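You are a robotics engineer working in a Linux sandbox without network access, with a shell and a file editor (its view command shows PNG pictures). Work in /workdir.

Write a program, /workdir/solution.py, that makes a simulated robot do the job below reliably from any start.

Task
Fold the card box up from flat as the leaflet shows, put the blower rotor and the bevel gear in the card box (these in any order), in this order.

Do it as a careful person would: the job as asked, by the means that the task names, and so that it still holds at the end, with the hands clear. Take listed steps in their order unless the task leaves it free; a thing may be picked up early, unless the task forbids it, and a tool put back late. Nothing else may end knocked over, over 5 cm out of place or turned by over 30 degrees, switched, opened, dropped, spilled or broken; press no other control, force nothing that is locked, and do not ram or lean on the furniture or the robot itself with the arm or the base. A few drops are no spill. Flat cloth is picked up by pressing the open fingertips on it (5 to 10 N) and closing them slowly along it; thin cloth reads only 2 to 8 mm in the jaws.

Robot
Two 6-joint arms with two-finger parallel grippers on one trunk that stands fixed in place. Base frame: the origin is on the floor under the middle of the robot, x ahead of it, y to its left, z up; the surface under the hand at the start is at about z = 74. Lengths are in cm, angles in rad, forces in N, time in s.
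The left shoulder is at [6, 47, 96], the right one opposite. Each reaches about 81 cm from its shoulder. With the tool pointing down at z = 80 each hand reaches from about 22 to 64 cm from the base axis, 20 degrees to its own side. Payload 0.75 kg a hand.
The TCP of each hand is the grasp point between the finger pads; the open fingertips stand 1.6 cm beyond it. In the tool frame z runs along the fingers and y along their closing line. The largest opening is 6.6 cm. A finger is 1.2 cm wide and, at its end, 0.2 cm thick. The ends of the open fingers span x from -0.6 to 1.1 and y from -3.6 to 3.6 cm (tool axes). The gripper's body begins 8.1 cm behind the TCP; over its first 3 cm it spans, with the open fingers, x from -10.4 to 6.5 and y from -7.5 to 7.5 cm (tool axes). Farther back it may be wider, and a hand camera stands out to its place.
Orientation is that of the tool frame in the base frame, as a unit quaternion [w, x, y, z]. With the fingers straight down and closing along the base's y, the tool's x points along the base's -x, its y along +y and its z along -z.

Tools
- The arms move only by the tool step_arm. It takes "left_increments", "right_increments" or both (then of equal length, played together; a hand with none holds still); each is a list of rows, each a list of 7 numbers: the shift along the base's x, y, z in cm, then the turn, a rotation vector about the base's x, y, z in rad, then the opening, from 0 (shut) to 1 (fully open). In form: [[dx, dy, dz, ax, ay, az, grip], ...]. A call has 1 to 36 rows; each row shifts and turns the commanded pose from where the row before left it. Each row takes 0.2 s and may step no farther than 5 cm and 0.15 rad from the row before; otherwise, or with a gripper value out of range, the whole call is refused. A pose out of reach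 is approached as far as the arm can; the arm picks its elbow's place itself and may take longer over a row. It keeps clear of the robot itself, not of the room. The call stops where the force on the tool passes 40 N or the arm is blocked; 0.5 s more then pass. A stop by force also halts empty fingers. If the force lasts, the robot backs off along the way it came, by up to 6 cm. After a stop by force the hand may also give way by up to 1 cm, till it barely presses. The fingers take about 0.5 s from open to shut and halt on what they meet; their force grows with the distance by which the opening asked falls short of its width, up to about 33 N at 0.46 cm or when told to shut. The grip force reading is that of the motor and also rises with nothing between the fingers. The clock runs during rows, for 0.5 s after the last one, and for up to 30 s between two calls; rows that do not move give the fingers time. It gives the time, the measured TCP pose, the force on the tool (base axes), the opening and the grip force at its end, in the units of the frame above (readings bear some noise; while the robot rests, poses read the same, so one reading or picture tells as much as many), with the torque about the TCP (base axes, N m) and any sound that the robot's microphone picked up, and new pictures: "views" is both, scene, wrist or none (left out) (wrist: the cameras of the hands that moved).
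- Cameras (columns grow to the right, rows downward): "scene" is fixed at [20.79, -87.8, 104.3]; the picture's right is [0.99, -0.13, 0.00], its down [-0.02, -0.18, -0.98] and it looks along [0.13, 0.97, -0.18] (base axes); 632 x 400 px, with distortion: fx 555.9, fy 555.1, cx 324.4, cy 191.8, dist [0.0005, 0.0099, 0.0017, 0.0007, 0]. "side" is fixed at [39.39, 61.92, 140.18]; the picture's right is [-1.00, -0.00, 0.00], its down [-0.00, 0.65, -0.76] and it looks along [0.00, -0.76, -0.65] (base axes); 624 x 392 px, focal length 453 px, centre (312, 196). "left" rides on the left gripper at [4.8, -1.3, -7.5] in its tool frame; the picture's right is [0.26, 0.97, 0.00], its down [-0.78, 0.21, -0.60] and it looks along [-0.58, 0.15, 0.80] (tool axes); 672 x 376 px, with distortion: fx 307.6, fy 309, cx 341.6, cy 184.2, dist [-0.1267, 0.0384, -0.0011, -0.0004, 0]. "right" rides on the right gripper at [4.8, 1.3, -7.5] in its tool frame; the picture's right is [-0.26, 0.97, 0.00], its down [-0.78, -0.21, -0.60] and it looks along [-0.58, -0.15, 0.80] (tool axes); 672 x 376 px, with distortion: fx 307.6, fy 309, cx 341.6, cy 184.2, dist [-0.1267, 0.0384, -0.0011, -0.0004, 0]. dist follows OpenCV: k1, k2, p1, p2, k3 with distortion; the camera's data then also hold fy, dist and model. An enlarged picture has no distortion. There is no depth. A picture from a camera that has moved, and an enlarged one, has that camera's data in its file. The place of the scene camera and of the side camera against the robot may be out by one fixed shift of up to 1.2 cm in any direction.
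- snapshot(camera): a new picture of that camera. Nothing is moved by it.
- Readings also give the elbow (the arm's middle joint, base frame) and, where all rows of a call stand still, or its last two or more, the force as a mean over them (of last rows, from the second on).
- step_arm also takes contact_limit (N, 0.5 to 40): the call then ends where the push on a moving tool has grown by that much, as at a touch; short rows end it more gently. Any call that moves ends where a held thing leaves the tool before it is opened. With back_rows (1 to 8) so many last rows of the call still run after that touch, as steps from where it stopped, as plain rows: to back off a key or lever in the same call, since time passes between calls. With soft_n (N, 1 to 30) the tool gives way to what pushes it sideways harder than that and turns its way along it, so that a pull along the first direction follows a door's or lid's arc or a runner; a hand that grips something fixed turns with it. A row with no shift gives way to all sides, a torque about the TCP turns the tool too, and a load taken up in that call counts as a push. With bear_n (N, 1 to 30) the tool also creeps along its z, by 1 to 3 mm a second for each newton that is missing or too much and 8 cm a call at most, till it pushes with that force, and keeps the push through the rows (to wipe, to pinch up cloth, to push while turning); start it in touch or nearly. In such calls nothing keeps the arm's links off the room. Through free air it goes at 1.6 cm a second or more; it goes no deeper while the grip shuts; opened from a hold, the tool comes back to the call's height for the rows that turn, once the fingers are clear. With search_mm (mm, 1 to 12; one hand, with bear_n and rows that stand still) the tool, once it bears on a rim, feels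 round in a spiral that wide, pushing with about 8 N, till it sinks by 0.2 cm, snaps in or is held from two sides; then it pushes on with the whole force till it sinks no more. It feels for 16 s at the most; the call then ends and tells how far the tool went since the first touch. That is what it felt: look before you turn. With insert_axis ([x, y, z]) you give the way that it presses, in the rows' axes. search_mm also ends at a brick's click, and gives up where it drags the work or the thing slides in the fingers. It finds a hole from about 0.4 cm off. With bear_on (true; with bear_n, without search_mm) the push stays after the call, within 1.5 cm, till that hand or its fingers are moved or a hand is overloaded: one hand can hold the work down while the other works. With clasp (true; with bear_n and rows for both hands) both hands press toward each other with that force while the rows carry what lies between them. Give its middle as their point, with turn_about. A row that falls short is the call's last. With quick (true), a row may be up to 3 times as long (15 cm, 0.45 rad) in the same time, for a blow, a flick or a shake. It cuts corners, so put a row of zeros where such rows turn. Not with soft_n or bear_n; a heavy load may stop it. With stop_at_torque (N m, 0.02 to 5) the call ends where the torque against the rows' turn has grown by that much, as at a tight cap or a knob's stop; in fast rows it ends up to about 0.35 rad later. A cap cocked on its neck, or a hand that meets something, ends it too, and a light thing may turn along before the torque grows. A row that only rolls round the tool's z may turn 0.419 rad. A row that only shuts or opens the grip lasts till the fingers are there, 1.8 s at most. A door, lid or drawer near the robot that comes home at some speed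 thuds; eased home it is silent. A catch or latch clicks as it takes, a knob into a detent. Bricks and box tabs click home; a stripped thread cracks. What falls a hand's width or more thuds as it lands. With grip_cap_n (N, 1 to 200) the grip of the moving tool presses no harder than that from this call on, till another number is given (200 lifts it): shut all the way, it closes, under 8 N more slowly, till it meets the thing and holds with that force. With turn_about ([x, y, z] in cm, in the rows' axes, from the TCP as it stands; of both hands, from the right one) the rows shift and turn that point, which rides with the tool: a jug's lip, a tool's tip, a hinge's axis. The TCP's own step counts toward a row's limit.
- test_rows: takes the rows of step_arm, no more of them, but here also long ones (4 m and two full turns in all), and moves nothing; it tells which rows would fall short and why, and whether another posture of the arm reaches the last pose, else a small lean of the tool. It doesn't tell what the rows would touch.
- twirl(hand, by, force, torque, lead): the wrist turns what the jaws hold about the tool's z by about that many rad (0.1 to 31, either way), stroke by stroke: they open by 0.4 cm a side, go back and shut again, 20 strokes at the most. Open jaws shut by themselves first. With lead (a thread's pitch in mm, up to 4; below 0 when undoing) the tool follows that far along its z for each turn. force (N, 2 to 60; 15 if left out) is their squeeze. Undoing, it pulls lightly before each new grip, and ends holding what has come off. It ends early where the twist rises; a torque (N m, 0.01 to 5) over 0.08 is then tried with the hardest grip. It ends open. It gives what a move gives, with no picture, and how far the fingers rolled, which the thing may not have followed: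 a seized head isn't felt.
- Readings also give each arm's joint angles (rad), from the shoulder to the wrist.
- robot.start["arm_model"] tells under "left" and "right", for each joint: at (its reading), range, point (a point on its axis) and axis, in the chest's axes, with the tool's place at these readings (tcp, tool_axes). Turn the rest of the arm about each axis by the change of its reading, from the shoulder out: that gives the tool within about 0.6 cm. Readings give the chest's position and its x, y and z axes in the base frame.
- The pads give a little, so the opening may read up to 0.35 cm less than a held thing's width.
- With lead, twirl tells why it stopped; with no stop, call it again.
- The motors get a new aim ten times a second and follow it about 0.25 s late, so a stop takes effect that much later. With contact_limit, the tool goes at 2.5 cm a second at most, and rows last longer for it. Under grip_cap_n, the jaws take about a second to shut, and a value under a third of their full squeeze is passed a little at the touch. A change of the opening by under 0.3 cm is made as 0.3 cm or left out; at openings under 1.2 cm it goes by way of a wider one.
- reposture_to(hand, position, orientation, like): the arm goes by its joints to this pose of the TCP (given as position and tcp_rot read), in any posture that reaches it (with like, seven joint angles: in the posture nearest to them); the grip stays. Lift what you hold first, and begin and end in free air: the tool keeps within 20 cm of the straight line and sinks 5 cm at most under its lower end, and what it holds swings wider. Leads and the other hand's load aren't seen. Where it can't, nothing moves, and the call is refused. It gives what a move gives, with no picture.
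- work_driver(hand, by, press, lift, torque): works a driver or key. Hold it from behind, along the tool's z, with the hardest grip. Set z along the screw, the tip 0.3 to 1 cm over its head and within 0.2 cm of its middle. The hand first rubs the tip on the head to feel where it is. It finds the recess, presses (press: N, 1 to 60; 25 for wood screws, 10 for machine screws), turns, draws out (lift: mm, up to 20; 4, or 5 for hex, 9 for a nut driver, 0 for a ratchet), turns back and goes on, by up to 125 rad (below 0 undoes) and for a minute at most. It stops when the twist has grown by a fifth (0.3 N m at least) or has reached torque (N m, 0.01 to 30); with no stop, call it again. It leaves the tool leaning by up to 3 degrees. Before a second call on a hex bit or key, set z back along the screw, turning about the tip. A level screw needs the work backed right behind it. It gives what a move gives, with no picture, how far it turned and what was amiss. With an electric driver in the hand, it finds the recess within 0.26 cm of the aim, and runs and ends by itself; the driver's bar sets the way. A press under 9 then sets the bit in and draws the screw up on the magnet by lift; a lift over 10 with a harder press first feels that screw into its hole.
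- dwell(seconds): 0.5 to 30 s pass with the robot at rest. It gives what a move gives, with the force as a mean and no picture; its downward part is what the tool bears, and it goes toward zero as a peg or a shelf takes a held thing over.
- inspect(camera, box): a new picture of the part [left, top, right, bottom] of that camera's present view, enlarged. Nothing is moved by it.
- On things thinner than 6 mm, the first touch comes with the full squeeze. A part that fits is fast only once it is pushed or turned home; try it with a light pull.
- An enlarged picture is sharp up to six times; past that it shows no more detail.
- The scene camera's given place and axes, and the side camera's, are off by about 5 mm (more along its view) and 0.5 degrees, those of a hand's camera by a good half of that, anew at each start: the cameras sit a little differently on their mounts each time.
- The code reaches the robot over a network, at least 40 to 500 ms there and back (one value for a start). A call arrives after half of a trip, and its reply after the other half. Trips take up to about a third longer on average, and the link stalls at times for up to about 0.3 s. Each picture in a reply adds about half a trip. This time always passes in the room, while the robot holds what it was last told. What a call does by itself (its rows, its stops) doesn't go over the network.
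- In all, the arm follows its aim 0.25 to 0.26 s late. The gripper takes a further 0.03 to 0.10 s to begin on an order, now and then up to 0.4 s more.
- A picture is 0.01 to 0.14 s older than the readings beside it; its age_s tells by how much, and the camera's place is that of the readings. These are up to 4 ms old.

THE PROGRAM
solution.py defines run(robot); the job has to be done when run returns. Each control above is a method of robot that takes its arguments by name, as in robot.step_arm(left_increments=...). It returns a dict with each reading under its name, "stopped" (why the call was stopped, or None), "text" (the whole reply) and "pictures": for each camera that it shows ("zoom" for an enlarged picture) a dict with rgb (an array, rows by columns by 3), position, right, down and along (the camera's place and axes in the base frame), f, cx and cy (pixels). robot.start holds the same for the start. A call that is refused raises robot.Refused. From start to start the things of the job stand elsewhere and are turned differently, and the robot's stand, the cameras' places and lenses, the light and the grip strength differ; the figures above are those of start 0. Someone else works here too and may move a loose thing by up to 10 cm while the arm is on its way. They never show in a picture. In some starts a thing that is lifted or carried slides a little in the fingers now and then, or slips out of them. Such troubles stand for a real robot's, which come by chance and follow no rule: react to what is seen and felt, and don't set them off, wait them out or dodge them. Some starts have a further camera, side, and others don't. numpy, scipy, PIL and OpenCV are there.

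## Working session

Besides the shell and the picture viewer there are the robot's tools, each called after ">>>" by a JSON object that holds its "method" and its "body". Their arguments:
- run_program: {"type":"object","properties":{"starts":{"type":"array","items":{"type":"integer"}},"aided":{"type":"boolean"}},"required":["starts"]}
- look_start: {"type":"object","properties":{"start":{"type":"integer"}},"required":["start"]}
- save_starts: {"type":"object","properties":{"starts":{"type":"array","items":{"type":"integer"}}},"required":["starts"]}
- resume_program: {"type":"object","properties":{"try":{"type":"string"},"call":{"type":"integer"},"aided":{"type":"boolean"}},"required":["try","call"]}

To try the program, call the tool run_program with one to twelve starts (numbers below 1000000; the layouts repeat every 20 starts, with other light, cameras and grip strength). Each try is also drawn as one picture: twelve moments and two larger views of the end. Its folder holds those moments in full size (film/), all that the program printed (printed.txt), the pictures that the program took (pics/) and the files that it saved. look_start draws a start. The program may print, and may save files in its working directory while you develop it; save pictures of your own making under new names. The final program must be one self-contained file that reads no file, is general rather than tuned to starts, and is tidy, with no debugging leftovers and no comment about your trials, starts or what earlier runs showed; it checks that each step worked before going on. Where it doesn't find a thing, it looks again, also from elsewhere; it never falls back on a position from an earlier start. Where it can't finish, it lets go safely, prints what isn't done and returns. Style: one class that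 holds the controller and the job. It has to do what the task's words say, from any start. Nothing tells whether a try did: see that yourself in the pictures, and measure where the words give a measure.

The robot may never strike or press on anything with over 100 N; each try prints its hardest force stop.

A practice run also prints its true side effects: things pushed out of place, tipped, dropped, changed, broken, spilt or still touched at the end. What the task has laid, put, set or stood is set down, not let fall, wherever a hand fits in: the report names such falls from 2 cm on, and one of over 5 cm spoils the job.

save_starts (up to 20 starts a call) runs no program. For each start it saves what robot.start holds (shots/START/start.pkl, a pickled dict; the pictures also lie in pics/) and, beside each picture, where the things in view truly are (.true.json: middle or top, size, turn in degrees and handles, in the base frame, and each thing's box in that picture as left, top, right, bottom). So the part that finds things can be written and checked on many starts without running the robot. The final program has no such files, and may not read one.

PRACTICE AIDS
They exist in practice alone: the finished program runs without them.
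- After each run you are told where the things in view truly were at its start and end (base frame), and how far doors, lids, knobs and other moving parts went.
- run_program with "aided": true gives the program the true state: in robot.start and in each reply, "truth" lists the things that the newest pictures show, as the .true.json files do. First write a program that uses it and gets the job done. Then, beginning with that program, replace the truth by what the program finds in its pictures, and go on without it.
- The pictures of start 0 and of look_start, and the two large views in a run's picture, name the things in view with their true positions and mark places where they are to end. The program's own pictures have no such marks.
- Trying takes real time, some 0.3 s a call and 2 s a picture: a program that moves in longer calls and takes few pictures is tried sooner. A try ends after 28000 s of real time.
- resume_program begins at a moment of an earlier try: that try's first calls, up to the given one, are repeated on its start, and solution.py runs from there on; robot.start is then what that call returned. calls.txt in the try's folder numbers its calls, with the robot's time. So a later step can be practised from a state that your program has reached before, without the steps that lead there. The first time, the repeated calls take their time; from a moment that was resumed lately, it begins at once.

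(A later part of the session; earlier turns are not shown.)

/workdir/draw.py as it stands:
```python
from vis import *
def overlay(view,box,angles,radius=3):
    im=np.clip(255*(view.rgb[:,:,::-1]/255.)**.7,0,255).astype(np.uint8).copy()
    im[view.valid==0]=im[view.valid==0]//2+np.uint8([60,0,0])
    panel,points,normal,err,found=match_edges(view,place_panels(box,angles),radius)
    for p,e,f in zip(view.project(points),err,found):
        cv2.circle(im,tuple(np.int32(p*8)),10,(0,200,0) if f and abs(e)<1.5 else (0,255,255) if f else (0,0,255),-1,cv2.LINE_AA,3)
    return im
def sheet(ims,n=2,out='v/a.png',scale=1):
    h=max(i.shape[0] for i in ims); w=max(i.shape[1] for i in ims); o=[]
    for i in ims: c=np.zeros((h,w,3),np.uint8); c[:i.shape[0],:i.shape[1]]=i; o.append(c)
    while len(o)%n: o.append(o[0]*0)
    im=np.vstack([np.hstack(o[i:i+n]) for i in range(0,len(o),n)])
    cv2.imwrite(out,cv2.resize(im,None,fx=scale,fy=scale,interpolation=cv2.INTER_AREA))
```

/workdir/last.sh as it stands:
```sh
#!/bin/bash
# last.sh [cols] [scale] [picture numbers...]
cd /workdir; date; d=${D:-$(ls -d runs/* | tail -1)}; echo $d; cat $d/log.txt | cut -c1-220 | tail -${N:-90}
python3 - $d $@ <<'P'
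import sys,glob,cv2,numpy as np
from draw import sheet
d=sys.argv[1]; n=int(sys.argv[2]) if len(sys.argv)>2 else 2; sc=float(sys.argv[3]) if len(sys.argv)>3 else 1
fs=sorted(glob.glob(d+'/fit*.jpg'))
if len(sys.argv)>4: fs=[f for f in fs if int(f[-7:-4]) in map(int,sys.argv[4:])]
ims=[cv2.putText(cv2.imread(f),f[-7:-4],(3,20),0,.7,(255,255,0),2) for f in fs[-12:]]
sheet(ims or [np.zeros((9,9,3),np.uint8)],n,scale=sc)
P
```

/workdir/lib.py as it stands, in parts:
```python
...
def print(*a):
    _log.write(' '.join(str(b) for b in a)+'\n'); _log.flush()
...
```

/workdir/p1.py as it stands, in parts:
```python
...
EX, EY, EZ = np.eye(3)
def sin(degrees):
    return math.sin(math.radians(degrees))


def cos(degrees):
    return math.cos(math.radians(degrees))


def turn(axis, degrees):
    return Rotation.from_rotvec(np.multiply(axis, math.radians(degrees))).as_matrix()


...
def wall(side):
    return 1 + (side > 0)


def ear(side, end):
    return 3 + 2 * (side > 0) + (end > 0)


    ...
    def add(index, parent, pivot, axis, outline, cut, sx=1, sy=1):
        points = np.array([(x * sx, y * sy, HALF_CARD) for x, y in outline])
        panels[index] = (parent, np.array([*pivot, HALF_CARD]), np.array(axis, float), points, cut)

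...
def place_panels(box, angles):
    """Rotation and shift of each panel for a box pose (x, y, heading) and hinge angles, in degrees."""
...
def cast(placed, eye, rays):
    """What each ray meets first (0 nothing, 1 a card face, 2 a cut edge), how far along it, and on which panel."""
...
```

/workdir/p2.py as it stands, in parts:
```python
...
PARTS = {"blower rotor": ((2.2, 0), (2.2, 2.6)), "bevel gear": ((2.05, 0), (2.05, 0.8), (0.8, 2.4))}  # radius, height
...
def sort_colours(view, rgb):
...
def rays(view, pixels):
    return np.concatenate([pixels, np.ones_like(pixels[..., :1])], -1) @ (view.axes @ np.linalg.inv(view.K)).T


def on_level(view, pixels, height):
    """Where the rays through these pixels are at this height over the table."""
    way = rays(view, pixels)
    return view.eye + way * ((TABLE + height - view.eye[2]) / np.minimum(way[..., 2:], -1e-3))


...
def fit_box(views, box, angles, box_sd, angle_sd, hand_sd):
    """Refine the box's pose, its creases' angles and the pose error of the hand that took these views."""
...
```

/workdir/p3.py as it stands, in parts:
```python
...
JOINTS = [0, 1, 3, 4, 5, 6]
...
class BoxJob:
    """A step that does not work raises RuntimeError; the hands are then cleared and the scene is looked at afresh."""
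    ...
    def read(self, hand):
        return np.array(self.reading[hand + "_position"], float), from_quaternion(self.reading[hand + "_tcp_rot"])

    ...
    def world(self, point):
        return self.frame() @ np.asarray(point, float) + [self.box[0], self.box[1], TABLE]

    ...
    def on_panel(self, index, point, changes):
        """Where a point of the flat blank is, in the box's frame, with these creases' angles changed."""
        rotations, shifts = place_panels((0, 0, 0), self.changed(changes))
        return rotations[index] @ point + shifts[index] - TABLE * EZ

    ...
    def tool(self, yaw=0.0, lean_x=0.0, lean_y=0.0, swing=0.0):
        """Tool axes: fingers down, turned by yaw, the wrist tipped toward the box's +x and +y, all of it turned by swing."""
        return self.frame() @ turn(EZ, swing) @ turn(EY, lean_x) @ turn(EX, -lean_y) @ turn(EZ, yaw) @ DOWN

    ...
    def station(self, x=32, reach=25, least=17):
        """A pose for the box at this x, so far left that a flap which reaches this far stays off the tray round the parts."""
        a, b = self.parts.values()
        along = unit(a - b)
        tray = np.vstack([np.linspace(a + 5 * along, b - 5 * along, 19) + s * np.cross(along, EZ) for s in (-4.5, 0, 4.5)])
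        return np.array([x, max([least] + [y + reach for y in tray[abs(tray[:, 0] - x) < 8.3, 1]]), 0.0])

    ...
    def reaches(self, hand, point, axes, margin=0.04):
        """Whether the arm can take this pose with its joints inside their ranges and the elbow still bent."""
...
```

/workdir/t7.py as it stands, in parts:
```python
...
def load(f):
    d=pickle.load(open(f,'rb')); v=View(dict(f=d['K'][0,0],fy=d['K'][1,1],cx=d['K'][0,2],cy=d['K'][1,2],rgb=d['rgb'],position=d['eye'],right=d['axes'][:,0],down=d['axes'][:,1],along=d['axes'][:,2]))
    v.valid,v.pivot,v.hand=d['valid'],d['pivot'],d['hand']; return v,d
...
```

```bash
cd /workdir && N=60 ./last.sh
```

```text
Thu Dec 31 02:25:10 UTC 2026
runs/074_start0
 hover right (-1.2, -9.2) 28
 look10 r 17+201/95 box [ 1.2 -0.5 -3.2] dz -0.92 w [-2.8 -2.1 -1. ] B14
 clamp [  0.   0. -16.] t98 r [-2.1 -9.5  0.4] F [-5. -7. 22.] op 0.0/25 | B15 box[31.2 18.1  3. ] t0
 hold t98 r [-2.1 -9.5  0.4] F [-5. -7. 22.] op 0.0/25 | B15 box[31.2 18.1  3. ] t0
 axes left (90, 14.0, 12)
 look11 l 13+85/125 19+82/116 box [ 0.4 -0.2 -1.3] dz -0.14 w [2.3 0.3 1.1] B16
   m[0.0 0.3 -0.1] [10 -2 -5] [8.9 -2.7 2.1] H[-1.0 -0.3 -0.0] [-6 -7 25] [-1.5 -10.0 0.4] B23 box[31.2 18.2  3. ] t0
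   m[-0.3 0.6 0.2] [11 -1 -3] [7.9 -2.6 3.8] H[-0.9 -0.2 -0.0] [-10 -11 27] [-1.4 -10.0 0.3] B40 box[31.  18.3  4. ] t0
   m[-0.3 0.7 0.1] [11 -2 -2] [6.9 -2.6 4.8] H[-0.9 -0.2 -0.0] [-10 -9 23] [-1.4 -10.0 0.3] B55 box[30.8 18.4  5. ] t0
   m[-0.3 0.5 0.0] [11 -1 -2] [5.4 -2.6 5.6] H[-0.9 -0.2 -0.0] [-10 -9 25] [-1.4 -10.0 0.3] B70 box[30.8 18.4  5. ] t0
   m[-0.9 0.6 -0.0] [10 0 0] [3.8 -2.6 5.9] H[-0.9 -0.1 -0.0] [-10 -6 24] [-1.6 -10.1 0.3] B88 box[30.8 18.5  6. ] t0
   m[-1.1 0.5 -0.2] [9 -3 -1] [2.3 -2.6 5.8] H[-0.9 -0.1 -0.0] [-12 -8 24] [-1.5 -10.1 0.3] B106 box[30.8 18.5  6. ] t0
   m[-1.2 0.5 -0.3] [9 -3 -0] [1.2 -2.6 5.3] H[-0.8 -0.1 -0.0] [-9 -5 24] [-1.4 -10.1 0.3] B122 box[30.6 18.6  7. ] t0
   m[-0.9 0.5 -0.2] [7 -2 0] [0.4 -2.5 4.7] H[-0.7 -0.1 -0.0] [-8 -5 22] [-1.4 -10.1 0.3] B134 box[30.6 18.6  7. ] t0
   m[-0.2 0.4 0.2] [5 1 14] [0.3 -2.6 4.1] H[-0.7 -0.1 -0.0] [-6 -3 19] [-1.4 -10.1 0.3] B139 rb-7 lb-7 box[30.6 18.6  7. ] t0
   m[-0.4 0.4 -0.1] [4 0 9] [0.1 -2.5 3.9] H[-0.7 -0.1 -0.0] [-7 -3 23] [-1.4 -10.1 0.3] B143 rb-19 lb-19 box[30.6 18.6  7. ] t0
   m[-0.0 0.2 -0.1] [-5 3 1] [4.7 -3.2 5.9] H[-0.7 -0.1 -0.0] [-1 2 17] [-1.4 -10.1 0.3] B85 rb-7 lb-7 box[30.6 18.6  7. ] t0
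 look12 l 23+164/107 95+164/81 164+164/89 box [ 0.3 -0.4 -0.7] dz -0.18 w [1.8 0.3 1.1] B83 rb-8 lb-6
```

```bash
cd /workdir && ls shots/0 shots/0/pics && python3 - <<'E'
import json,glob,cv2,numpy as np
from draw import sheet
names=set()
ims=[]
for n in range(20):
    f=glob.glob(f'shots/{n}/pics/*side.png') or glob.glob(f'shots/{n}/pics/*scene.png')
    im=cv2.resize(cv2.imread(f[0]),(624,392)); cv2.putText(im,str(n),(3,25),0,.9,(255,255,0),2); ims.append(im)
    for t in glob.glob(f'shots/{n}/pics/*.true.json'):
        d=json.load(open(t))
        for o in (d if isinstance(d,list) else d.get('things',[])): names.add(o['name'])
print(names)
sheet(ims,4,scale=.7)
E
```

```text
shots/0:
pics
start.pkl

shots/0/pics:
000_left.json
000_left.png
000_left.true.json
000_right.json
000_right.png
000_right.true.json
000_scene.json
000_scene.png
000_scene.true.json
000_side.json
000_side.png
000_side.true.json
{'card box left front ear', 'card box right back ear', 'blower rotor', 'card box right outer wall', 'card box front wall', 'card box right inner wall', 'card box right front ear', 'card box back wall', 'card box left outer wall', 'card box left inner wall', 'box leaflet', 'bevel gear', 'order tray', 'card box right wall top', 'card box left wall top', 'card box inside', 'card box left back ear', 'card box', 'folded teal t-shirt'}
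```

View /workdir/v/a.png

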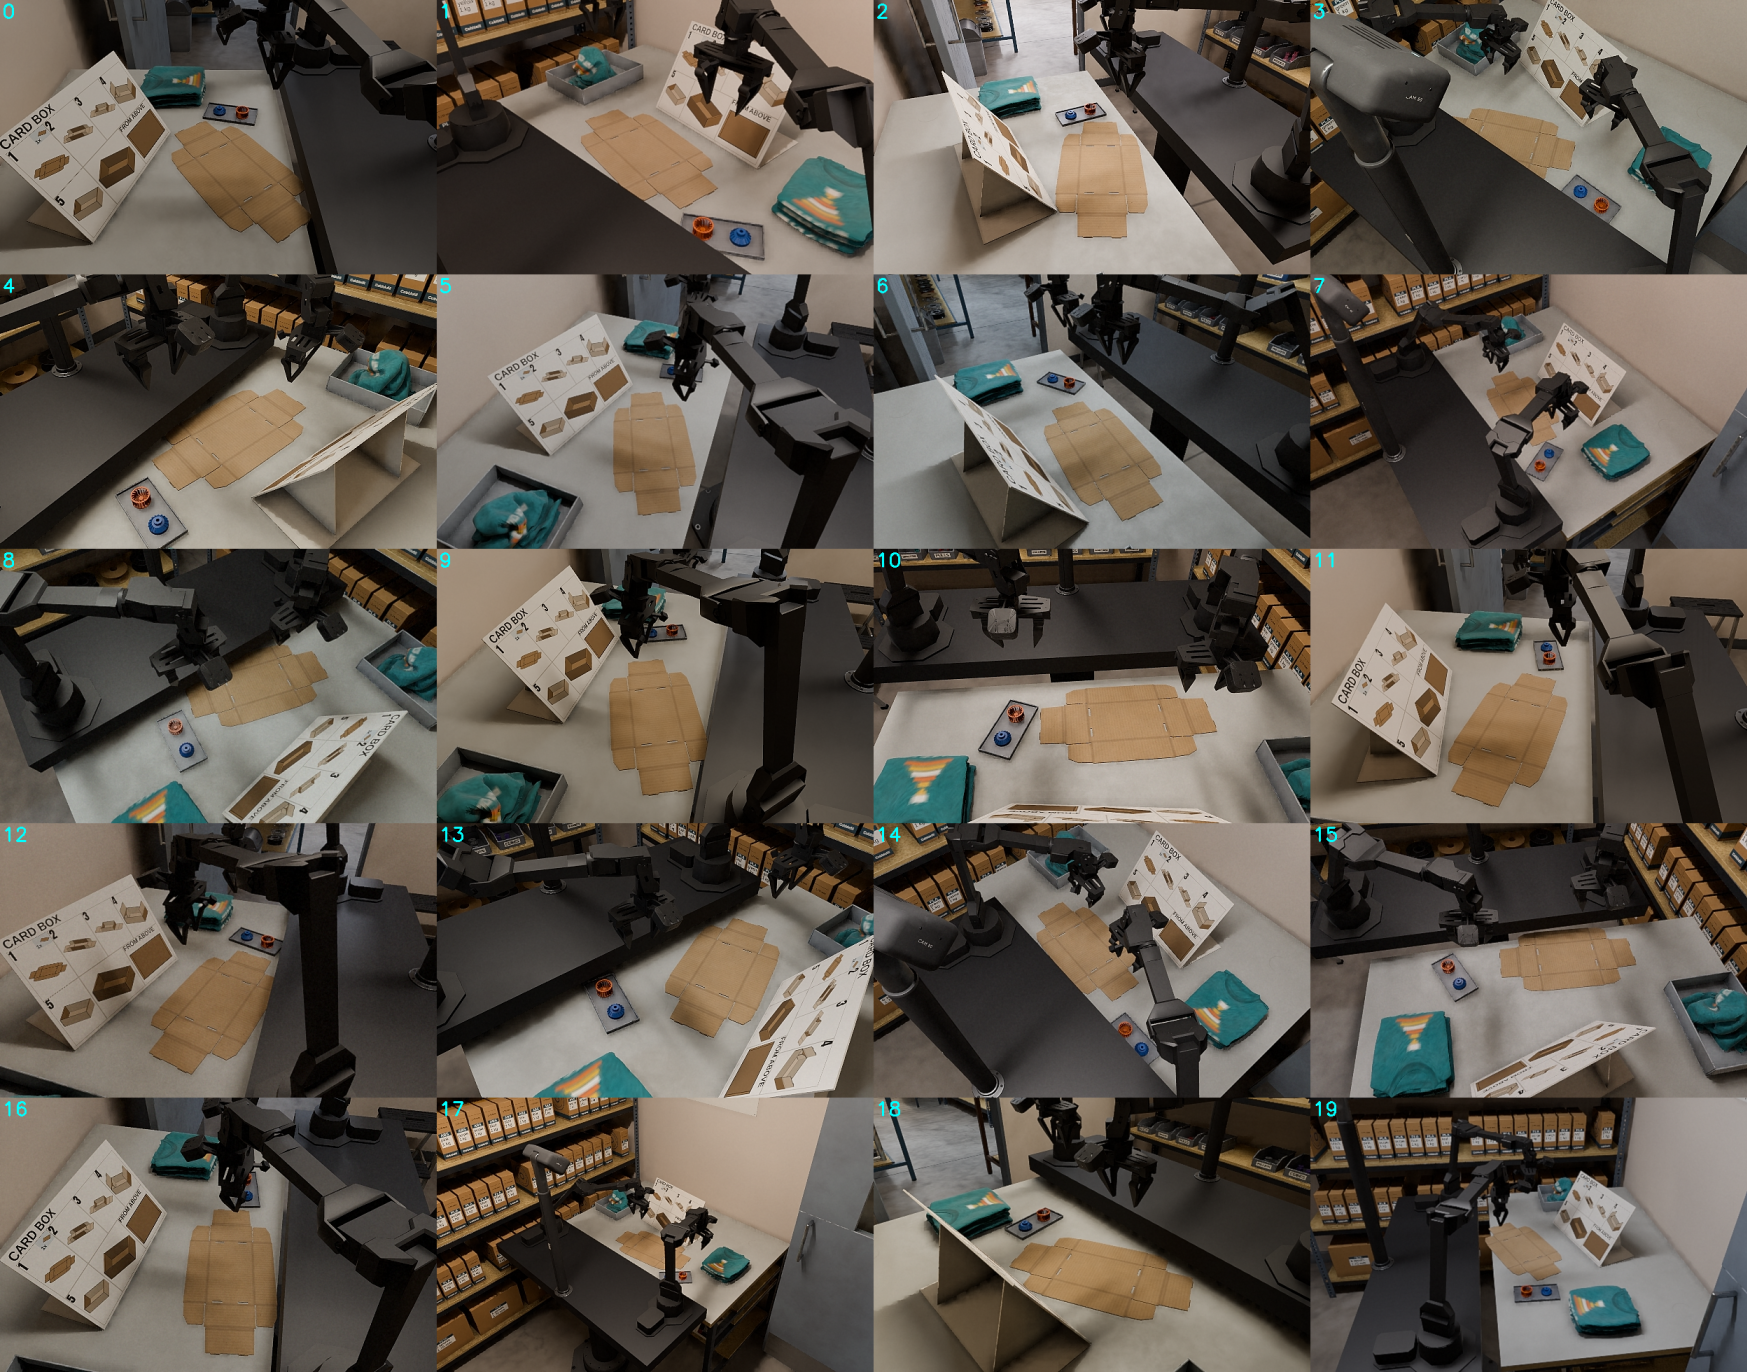

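```bash
cd /workdir && python3 - <<'E'
import json,glob,numpy as np
for n in range(20):
    T={}
    for t in glob.glob(f'shots/{n}/pics/*.true.json'):
        d=json.load(open(t))
        for o in (d if isinstance(d,list) else d.get('things',[])): T[o['name']]=o
    o=T.get('box leaflet')
    if not o: print(n,'none'); continue
    if n==0: print(o)
    c=np.array(o.get('centre') or o.get('middle')); a=np.radians(o['yaw']+90); nrm=np.array([np.cos(a),np.sin(a)]); t=np.array([-nrm[1],nrm[0]])
    f=c[:2]-6.9*nrm
    print(n,c,o['yaw']+90,'foot',(f-21*t).round(),(f+21*t).round(),'tray',T.get('order tray',{}).get('centre'),T.get('order tray',{}).get('yaw'))
E
```

```text
0 none
1 none
2 none
3 [63.5 19.4 87.3] -17.0 foot [51.  1.] [63. 41.] tray [25.4, -16.2, 74.6] -3.0
4 [61.3 18.8 87.3] -15.0 foot [49.  0.] [60. 41.] tray None None
5 none
6 none
7 none
8 none
9 none
10 none
11 none
12 none
13 none
14 none
15 none
16 none
17 none
18 none
19 [71.9 21.2 87.3] 19.0 foot [72. -1.] [59. 39.] tray [39.7, -15.2, 74.6] -92.0
```

```bash
cd /workdir && cat t11.py; grep -n "" runs/072_start1/log.txt | cut -c1-190 | tail -60
```

```text
import pickle,json,numpy as np,types,sys
src=''.join(open(f).read() for f in('p1.py','p2.py','p3.py'))
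G={'log':lambda *a:None}; exec(src,G); globals().update(G)
np.set_printoptions(precision=1,suppress=True,linewidth=200,legacy='1.25')
for n in range(20):
    st=pickle.load(open(f'shots/{n}/start.pkl','rb'))
    T={}
    import glob
    for f in glob.glob(f'shots/{n}/pics/*.true.json'):
        j=json.load(open(f)); j=j if isinstance(j,list) else j.get('things',j)
        for t in j: T[t['name']]=t
    x=BoxJob(types.SimpleNamespace(start=st)); b=T['card box']; x.box=np.array([*b['centre'][:2],b['yaw']+90]); x.parts={k:np.array(T[k]['centre']) for k in PARTS if k in T}
    if len(x.parts)<2: print(n,'parts missing'); x.parts={k:np.array([30,-30,74]) for k in PARTS}
    goal=x.station(); cy=goal[1]; out=[]
    def ps(h,spots,least,goal):
        try:
            a,b,ax=x.pressing_spot(h,spots,least,goal); return (a,b,round(math.degrees(math.acos(-ax[2,2]))))
        except RuntimeError: return None
    out+=[ps('left',[(x_, y) for y in (14, 20, 8) for x_ in (0, 5, -5)] + [(11, 8)],13,goal),ps('right',[(x_, y) for y in (-14, -20, -8) for x_ in (0, 5, -5)] + [(11, -8)],13,goal)]
    b0=x.box.copy()
    for (sp,x0,x1) in (((.5,-13.5),32,32),((-1.2,-9.2),32,32),((-.5,-13.5),32,38.5),((1.2,-9.2),38.5,38.5)):
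        x.box=x.station(x0); out.append(ps('right',[sp,(sp[0],round(sp[1]-.9,1))],28,x.station(x1)))
    print(n,b0,round(cy,1),x.station(38.5)[1].round(1),x.flap_station(-1)[1].round(1),x.flap_station(1)[1].round(1),out)
for stn in [((28, 26, -8), (28, 4, -28)), ((36, 16, -18), (25, 10, -22)), ((30, 32, -6), (30, 8, -34))]:
    print([x.reaches(h,np.array([s[0],y,100.]),turn(EY,20)@DOWN) for s in stn for h,y in zip(HANDS,s[1:])])
105: clamp [  0.    0.  -19.9] t211 r [  0.1 -11.1   0.6] F [ 3.  8. 19.] op 0.0/26 | F20 B83 rb-4 lb-4 box[37.5 18.4 -2. ] t0
106: hold t211 r [  0.1 -11.1   0.6] F [ 3.  8. 19.] op 0.0/26 | F20 B83 rb-4 lb-4 box[37.5 18.4 -2. ] t0
107: axes left (90, -11.0, 12)
108: look22 l 9+228/70 14+227/65 box [ 0.1 -0.3 -2.1] dz 0.22 w [-2.9  2.8  2.6] F19 B82 rb-8 lb-4
109:   m [ 0.1 -0.2  0.1] [-7.  2. -4.] [-7.9 -2.4  3.2] H21 F41 B83 rb-4 lb-4 box[37.7 18.1 -3. ] t0
110:   m [ 0.7 -0.2  0.1] [-4.  1. -9.] [-5.6 -2.6  4.8] H21 F67 B83 rb-4 lb-4 Ro1 box[37.6 18.  -3. ] t1
111:   m [ 0.8 -0.1  0.3] [-9.  4. -1.] [-3.8 -2.6  5.9] H20 F89 B83 rb-4 lb-4 Ro1 box[37.6 18.  -3. ] t1
112:   m [0.5 0.  0. ] [-9.  4.  0.] [-2.1 -2.5  5.8] H22 F108 B83 rb-4 lb-4 Ro1 box[37.7 18.  -4. ] t0
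113:   m [ 0.3  0.1 -0. ] [-8.  2.  2.] [-0.6 -2.4  5. ] H21 F126 B83 rb-4 lb-4 box[37.7 18.  -4. ] t0
114:   m [-0.1 -0.   0.3] [-11.   6.  12.] [ 0.4 -2.5  4.1] H24 F142 B83 rf-12 lf-12 rb-4 lb-4 box[37.7 18.  -4. ] t0
115:   m [0.1 0.  0. ] [-8.  3.  7.] [ 0.6 -2.5  3.9] H23 F145 B83 rf-24 lf-24 rb-4 lb-4 box[37.7 18.  -4. ] t0
116:   m [ 0. -0. -0.] [ 4. -4. -2.] [-3.8 -2.6  5.7] H27 F87 B83 rf-10 lf-10 rb-4 lb-4 box[37.7 18.  -4. ] t0
117: look23 l 17+305/133 18+305/130 217+302/96 box [-0.1 -0.2 -1.5] dz 0.03 w [-3.9  2.6  2.6] F85 B82 rf-8 lf-9 rb-8 lb-4
118:STEP 10 fold_ear -1 1 call 166 t241 | F86 B83 rf-10 lf-10 rb-4 lb-4 box[37.7 18.  -4. ] t0
119: slid [37.   23.01 -5.53] t250 r [-0.3 -8.2  0.6] F [ 1. -1.  7.] op 0.0/26 | F86 B83 rf-10 lf-10 rb-4 lb-4 box[36.8 23.6 -6. ] t0
120: hold t253 r [-1.5 -9.1  0.6] F [-5. -9.  9.] op 0.0/26 | F86 B83 rf-10 lf-10 rb-4 lb-4 box[36.5 23.  -7. ] t0
121: axes left (90, 0, 12)
122: look24 l 17+220/104 box [-0.5  0.7 -0.3] dz -0.04 w [-4.4  2.1  2.6] F84 B82 rf-8 lf-9 rb-8 lb-4
123: axes left (90, 12, 12, 0)
124:   m [ 0.4 -0.1  0.1] [-5.  2.  1.] [-3.2 15.3  2.3] H8 F86 B83 rf-10 lf15 rb-4 lb-4 box[36.6 23.  -8. ] t0
125:   m [ 0.2 -0.3  0.1] [-5.  2.  2.] [-1.6 13.   2.2] H9 F85 B83 rf-10 lf50 rb-4 lb-4 box[36.9 22.9 -9. ] t0
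126:   m [-0.1 -0.4  0. ] [-4.  3.  1.] [-1.4  9.8  2.1] H9 F83 B83 rf-10 lf107 rb-4 lb-4 box[36.8 22.9 -8. ] t0
127:   m [-0.4 -0.4  0.1] [ 5. -1. -3.] [-3.8  6.9  2.2] H8 F79 B83 rf-10 lf148 rb-4 lb-4 box[36.8 22.9 -8. ] t0
128: axes left (90, 0, 12)
129: look25 l 17+183/72 24+190/66 54+192/60 box [-0.7  0.8 -1.3] dz -0.11 w [-4.2  2.2  2.7] F79 B82 rf-8 lf83 rb-8 lb-4
130:STEP 11 fold_ear 1 1 call 186 t279 | F78 B83 rf-10 lf88 rb-4 lb-4 box[36.8 23.  -8. ] t0
131:  # ["right hand out of reach, approached as far as the arm can: row 10 (row 10: the arm would meet the robot's body; short by 0.5 cm and 0.0 rad)"]
132: slid [31.   23.89 -9.26] t286 r [ -0.4 -10.6   0.7] F [6. 7. 6.] op 0.0/26 | F78 B83 rf-10 lf88 rb-4 lb-4 box[ 32.3  22.1 -14. ] t0
133: hold t290 r [ -2.  -11.1   0.7] F [-3. -7. 13.] op 0.0/25 | F78 B83 rf-10 lf88 rb-4 lb-4 box[ 32.2  22.  -14. ] t0
134: axes left (90, 0, 12)
135: look26 l 17+156/105 box [-0.5  0.9 -0.7] dz -0.11 w [-4.2  2.2  2.8] F79 B80 rf-8 lf87 rb-8 lb-4
136: axes left (90, -12, 12, 0)
137:   m [-0.5  0.1 -0.1] [ 7.  2. -3.] [ 3.1 15.4  2.1] H13 F78 B83 rf-10 lf88 rb-4 lb19 box[ 32.2  22.1 -14. ] t0
138:   m [-0.3 -0.1 -0.1] [ 5.  1. -3.] [ 1.6 13.2  2.1] H14 F78 B83 rf-10 lf88 rb-4 lb54 box[ 32.   22.1 -13. ] t0
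139:   m [-0.  -0.1  0. ] [ 3.  0. -2.] [ 1.3 10.1  2.1] H14 F78 B83 rf-10 lf88 rb-4 lb87 box[ 32.   22.1 -13. ] t0
140:   m [ 0.3 -0.   0. ] [-5.  2.  2.] [3.8 7.3 2.1] H12 F78 B80 rf-10 lf88 rb-4 lb122 box[ 32.5  21.9 -15. ] t0
141: axes left (90, 0, 12)
142: look27 l 17+173/99 22+175/95 49+176/91 box [-0.4  0.9 -0. ] dz -0.14 w [-4.2  2.1  2.8] F79 B77 rf-8 lf87 rb-8 lb85
143:STEP 12 straighten  call 206 t316 | F78 B79 rf-10 lf88 rb-4 lb73 box[ 32.5  21.9 -16. ] t0
144: axes left (90, 1, 18)
145: look28 l 9+162/107 box [-0.6  0.4 -0.8] dz -0.05 w [-4.2  2.1  2.8] F80 B77 rf-8 lf87 rb-8 lb85
146: pinched t324 l [6.8 3.4 3.5] F [-2.  1.  9.] op 0.2/33 | F78 B88 rf-10 lf88 rb-4 lb72 box[ 32.9  22.3 -15. ] t0
147: carried t326 l [7.1 3.4 3.5] F [ 3. -3.  4.] op 0.2/32 | F78 B91 rf-10 lf88 rb-4 lb72 box[33.4 23.5  3. ] t0
148: axes left (90, 0, 12)
149: look29 l 43+188/90 box [-0.6  0.7 -1.4] dz -0.08 w [-4.5  2.1  2.8] F80 B77 rf-8 lf87 rb-8 lb85
150:STEP 13 fold_ear 1 -1 call 215 t330 | F78 B85 rf-10 lf88 rb-4 lb72 box[33.4 23.5  3. ] t0
151: hover left (0, 3) 16
152: look30 l 38+191/84 box [-0.8  0.2 -2.2] dz -0.02 w [-3.7  1.6  2.8] F80 B77 rf-8 lf87 rb-8 lb85
153: slid [30.8  23.34  0.79] t338 l [-1.6  3.4  0.1] F [1. 0. 9.] op 6.6/0 | F78 B85 rf-10 lf88 rb-4 lb72 box[31.  23.3  5. ] t0
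154: hold t341 l [-1.8  3.5  0.2] F [ 1.  0. 19.] op 6.6/0 | F78 B85 rf-10 lf88 rb-4 lb72 box[31.  23.3  5. ] t0
155: axes right (-90, 0, -36)
156: look31 r 23+187/130 box [ 0.3  0.4 -0.7] dz 0.16 w [ 2.2  1.1 -2.2] F76 B82 rf-9 lf87 rb-3 lb85
157: unreachable right [array([  2.2 , -10.65,   2.1 ]), array([ 4.49, -5.8 ,  1.98])] (-90, -12, -12, 0) [31.32 23.7   4.26]
158:FAILED RuntimeError('the work lies out of reach') ['fold_ear:1015', 'first_reachable:574'] F78 B85 rf-10 lf88 rb-4 lb72 box[31.  23.3  5. ] t0
159: pic 32
160:STEP 14 survey  call 227 t343 | F78 B85 rf-10 lf88 rb-4 lb72 box[31.  23.3  5. ] t0
161: look33 l 101+163/272 101+164/270 101+164/270 box [1.  0.3 1. ] dz -0.03 w [-4.4  2.4  1.4] F73 B85 rf-9 lf87 rb-5 lb85
162:FAILED RuntimeError('the box does not look as it should') ['survey:744', 'match:696'] F78 B85 rf-10 lf88 rb-4 lb72 box[31.1 23.3  5. ] t0
163: pic 34
164:stop
```

```bash
cd /workdir && cat > t12.py <<'E'
import pickle,json,glob,numpy as np,types,sys
src=''.join(open(f).read() for f in('p1.py','p2.py','p3.py'))
G={'log':lambda *a:None}; exec(src,G); globals().update(G)
np.set_printoptions(precision=1,suppress=True,linewidth=200,legacy='1.25')
def load(n):
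    st=pickle.load(open(f'shots/{n}/start.pkl','rb')); T={}
    for f in glob.glob(f'shots/{n}/pics/*.true.json'):
        j=json.load(open(f)); j=j if isinstance(j,list) else j.get('things',j)
        for t in j: T[t['name']]=t
    x=BoxJob(types.SimpleNamespace(start=st)); b=T['card box']; x.box=np.array([*b['centre'][:2],b['yaw']+90]); x.parts={k:np.array(T[k]['centre']) for k in PARTS if k in T}
    if len(x.parts)<2: x.parts=dict(zip(PARTS,np.array([[30,-30,74],[38,-30,74]])))
    return x,T
if __name__=='__main__':
  for n in range(20):
    x,T=load(n); t=T.get('order tray',{})
    print(n,t.get('centre'),t.get('yaw'),[T.get(k,{}).get('centre') for k in PARTS],[round(x.station(a)[1],1) for a in (29,31,33,35,37,38.5,40)])
  x,T=load(1)
  for side in (1,-1):
    for bx in ((29,31,33,35) if side>0 else (36,37,38.5)):
      for hd in (-10,0,10):
        out=[]
        for lean in (20,28,36,40):
            best=0
            for cy in np.arange(10,30,.5):
                x.box=np.array([bx,cy,hd]); end=-1; index=ear(side,end)
                arc=lambda a:x.on_panel(index,[8.2*side,(10.5+4.6)*end,0],{index:a,wall(side):85})
                ax=x.tool((102-lean)*end,-12*side,lean*end,(lean-12)*end)
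                if all(x.reaches('right',x.world(p),ax) for p in (arc(90),arc(136))): best=cy
                elif best: break
            out.append(best)
        print(side,bx,hd,out)
E
python3 t12.py
```

```text
0 [35.9, -26.0, 74.6] -102.0 [[32.0, -25.2, 75.7], [39.9, -26.9, 75.6]] [17.0, 17.0, 17.0, 17.0, 17.0, 17.0, 17.0]
1 [28.0, -11.1, 74.6] -149.0 [[25.9, -7.7, 75.7], [30.0, -14.5, 75.6]] [23.9, 23.9, 23.9, 23.9, 21.3, 18.8, 17.0]
2 [38.1, -12.2, 74.6] -86.0 [[34.1, -12.5, 75.7], [42.1, -11.8, 75.6]] [17.2, 17.4, 17.6, 17.8, 17.9, 18.1, 18.1]
3 [25.4, -16.2, 74.6] -3.0 [[25.2, -20.2, 75.7], [25.6, -12.2, 75.6]] [18.0, 17.8, 17.8, 17.6, 17.6, 17.6, 17.0]
4 None None [[26.4, -15.2, 75.7], [34.2, -17.4, 75.6]] [17.0, 17.0, 17.0, 17.0, 17.0, 17.0, 17.0]
5 [43.5, -24.1, 74.6] -79.0 [[39.5, -24.9, 75.7], [47.4, -23.4, 75.6]] [17.0, 17.0, 17.0, 17.0, 17.0, 17.0, 17.0]
6 [36.3, -29.1, 74.6] -148.0 [[34.2, -25.7, 75.7], [38.4, -32.5, 75.6]] [17.0, 17.0, 17.0, 17.0, 17.0, 17.0, 17.0]
7 [30.7, -31.2, 74.6] -64.0 [[27.1, -32.9, 75.7], [34.3, -29.4, 75.6]] [17.0, 17.0, 17.0, 17.0, 17.0, 17.0, 17.0]
8 [30.7, -23.2, 74.6] -97.0 [[26.7, -22.7, 75.7], [34.6, -23.7, 75.6]] [17.0, 17.0, 17.0, 17.0, 17.0, 17.0, 17.0]
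9 [41.7, -20.1, 74.6] -68.0 [[38.0, -21.7, 75.7], [45.4, -18.6, 75.6]] [17.0, 17.0, 17.0, 17.0, 17.0, 17.0, 17.0]
10 [35.3, -18.0, 74.6] -112.0 [[31.6, -16.5, 75.7], [39.0, -19.6, 75.6]] [17.0, 17.0, 17.0, 17.0, 17.0, 17.0, 17.0]
11 [33.8, -35.2, 74.6] -168.0 [[32.9, -31.3, 75.7], [34.7, -39.1, 75.6]] [17.0, 17.0, 17.0, 17.0, 17.0, 17.0, 17.0]
12 [27.3, -18.4, 74.6] -107.0 [[23.5, -17.2, 75.7], [31.1, -19.5, 75.6]] [17.0, 17.0, 17.0, 17.0, 17.0, 17.0, 17.0]
13 [25.9, -7.2, 74.6] -100.0 [[22.0, -6.6, 75.7], [29.9, -7.9, 75.6]] [23.2, 22.8, 22.5, 22.0, 21.7, 21.5, 21.2]
14 [22.3, -13.6, 74.6] 179.0 [[22.4, -9.6, 75.7], [22.2, -17.6, 75.6]] [20.4, 20.3, 20.3, 20.3, 17.0, 17.0, 17.0]
15 [31.2, -13.5, 74.6] -64.0 [[27.6, -15.2, 75.7], [34.8, -11.7, 75.6]] [19.1, 19.5, 19.5, 19.5, 19.5, 19.5, 19.5]
16 [32.5, -18.6, 74.6] 11.0 [[33.3, -22.5, 75.7], [31.7, -14.7, 75.6]] [17.0, 17.0, 17.0, 17.0, 17.0, 17.0, 17.0]
17 [31.7, -29.4, 74.6] 45.0 [[34.5, -32.3, 75.7], [28.9, -26.6, 75.6]] [17.0, 17.0, 17.0, 17.0, 17.0, 17.0, 17.0]
18 [36.5, -25.1, 74.6] -79.0 [[32.6, -25.8, 75.7], [40.5, -24.3, 75.6]] [17.0, 17.0, 17.0, 17.0, 17.0, 17.0, 17.0]
19 [39.7, -15.2, 74.6] -92.0 [[35.7, -15.0, 75.7], [43.7, -15.3, 75.6]] [17.0, 17.0, 17.0, 17.0, 17.0, 17.0, 17.0]
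1 29 -10 [0, 0, 0, 0]
1 29 0 [22.5, 24.5, 0, 0]
1 29 10 [21.5, 24.0, 25.5, 26.5]
1 31 -10 [0, 0, 0, 0]
1 31 0 [21.5, 24.0, 0, 0]
1 31 10 [20.5, 23.0, 25.0, 11.0]
1 33 -10 [0, 0, 0, 0]
1 33 0 [21.0, 23.0, 25.0, 0]
1 33 10 [19.5, 22.0, 24.0, 25.0]
1 35 -10 [20.5, 0, 0, 0]
1 35 0 [20.0, 22.0, 24.0, 0]
1 35 10 [18.5, 21.0, 23.0, 24.0]
-1 36 -10 [21.0, 24.5, 27.0, 17.0]
-1 36 0 [19.5, 23.5, 26.5, 28.0]
-1 36 10 [18.0, 22.0, 25.5, 27.0]
-1 37 -10 [20.5, 24.0, 26.5, 19.5]
-1 37 0 [19.0, 23.0, 26.0, 27.5]
-1 37 10 [17.0, 21.0, 25.0, 26.5]
-1 38.5 -10 [19.5, 23.0, 26.0, 24.0]
-1 38.5 0 [18.0, 22.0, 25.5, 26.5]
-1 38.5 10 [16.0, 20.0, 24.0, 25.5]
```

```bash
cd /workdir && cat > t13.py <<'E'
from t12 import *
x,T=load(1)
print(np.degrees(np.array(x.robot.start['arm_model']['right']['range'])[JOINTS]))
for side,bx in ((1,31),(-1,37)):
  for hd in (-5,0,5):
    for lean in (24,28,32,36):
        out=[]
        for swing in (0,10,20):
          for less in (0,12):
            best=0
            for cy in np.arange(17,30,.5):
                x.box=np.array([bx,cy,hd]); end=-1; index=ear(side,end)
                arc=lambda a:x.on_panel(index,[8.2*side,(10.5+4.6)*end,0],{index:a,wall(side):85})
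                ax=x.tool((90-swing-less)*end,-12*side,lean*end,swing*end)
                if all(x.reaches('right',x.world(p),ax) for p in (arc(90),arc(136))): best=cy
                else: break
            out.append(best)
        print(side,bx,hd,lean,np.array(out))
E
python3 t13.py
```

```text
[[-175.  175.]
 [-104.   70.]
 [   2.  178.]
 [-175.  175.]
 [-105.  126.]
 [-175.  175.]]
1 31 -5 24 [23.5 23.5 23.  23.   0.  22.5]
1 31 -5 28 [25.  25.  24.5 24.5  0.  24. ]
1 31 -5 32 [26.  26.   0.  25.5  0.   0. ]
1 31 -5 36 [27.  27.   0.  26.5  0.   0. ]
1 31 0 24 [23.  23.  23.  23.  22.5 22.5]
1 31 0 28 [24.  24.  24.  24.  23.5 23.5]
1 31 0 32 [25. 25. 25. 25.  0. 25.]
1 31 0 36 [26. 26. 26. 26.  0.  0.]
1 31 5 24 [22.5 22.5 22.5 22.5 22.  22. ]
1 31 5 28 [23.5 23.5 23.5 23.5 23.5 23.5]
1 31 5 32 [24.5 24.5 24.5 24.5 24.5 24.5]
1 31 5 36 [25.  25.  25.5 25.5 25.5 25.5]
-1 37 -5 24 [20.  20.  21.5 21.5 22.5 22.5]
-1 37 -5 28 [21.5 21.5 23.  23.  24.  24. ]
-1 37 -5 32 [22.5 22.5 24.  24.  25.  25. ]
-1 37 -5 36 [23.5 23.5 25.  25.  26.  26. ]
-1 37 0 24 [19.5 19.  21.  21.  22.  22. ]
-1 37 0 28 [20.5 20.5 22.  22.  23.5 23.5]
-1 37 0 32 [21.5 21.5 23.5 23.5 24.5 24.5]
-1 37 0 36 [22.5 22.5 24.5 24.5 25.5 25.5]
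-1 37 5 24 [18.  18.  20.  20.  21.5 21.5]
-1 37 5 28 [19.5 19.5 21.  21.  22.5 22.5]
-1 37 5 32 [20.5 20.5 22.5 22.5 24.  24. ]
-1 37 5 36 [21.5 21.5 23.5 23.5 25.  25. ]
```

```bash
cd /workdir && cat > t14.py <<'E'
import pickle,sys,numpy as np,cv2
src=''.join(open(f).read() for f in('p1.py','p2.py'))
exec(src)
from draw import sheet
def unpack(v):
    w=SimpleNamespace(K=v['K'],eye=v['eye'],axes=v['axes'],pivot=v['pivot'],valid=v['valid']); sort_colours(w,v['rgb'].astype(np.float32)); return w
def show(view,box,angles):
    h,w=view.valid.shape; v,u=np.mgrid[0:h,0:w].reshape(2,-1)
    label=cast(place_panels(box,angles),view.eye,rays(view,np.c_[u,v]))[0].reshape(h,w)
    im=np.clip(255*(view.rgb[:,:,::-1]/255.)**.7,0,255).astype(np.uint8); o=im.copy()
    ground=on_level(view,np.c_[u,v],0); near=(abs((ground[:,:2]-box[:2])@turn(EZ,box[2])[:2,:2])<[16,28]).all(1).reshape(h,w)
    o[view.card&near&(label==0)&(view.valid>0)]=(0,0,255); o[view.bare&(label==1)&(view.valid>0)]=(255,0,0)
    return [im,o]
if __name__=='__main__':
    ims=[]
    for a in sys.argv[1:]:
        r,s,n=map(int,a.split(':')); d=pickle.load(open(f'runs/{r:03d}_start{s}/look{n:03d}.pkl','rb')); views=[unpack(v) for v in d['views']]
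        sd=d['angle_sd']; fits=[]
        for p in d['poses']:
            for g in d['guesses']:
                an=d['angles'].copy(); an[list(g)]=list(g.values()); fits.append(fit_box(views,p,an,d['box_sd'],sd,d['doubt']))
        f=min(fits,key=lambda f:f.cost); print(a,round(f.wrong,3),f.box.round(1),f.angles.round(),d['truth'])
        for v in f.views: ims+=show(v,f.box,f.angles)
    sheet(ims,2,scale=1)
E
python3 t14.py 72:1:33
```

```text
72:1:33 0.095 [32.1 23.6  6. ] [ 0. 73. 85. -9. 87. -5. 85.  0.  0.  0.  0.  0.  0.] (array([31.1, 23.3,  5. ]), array([  0. ,  78. ,  84.7, -10.3,  88.4,  -4.1,  72.5,   0. ,   0.3,
         0. ,   0. ,   0. ,  -0. ]))
```

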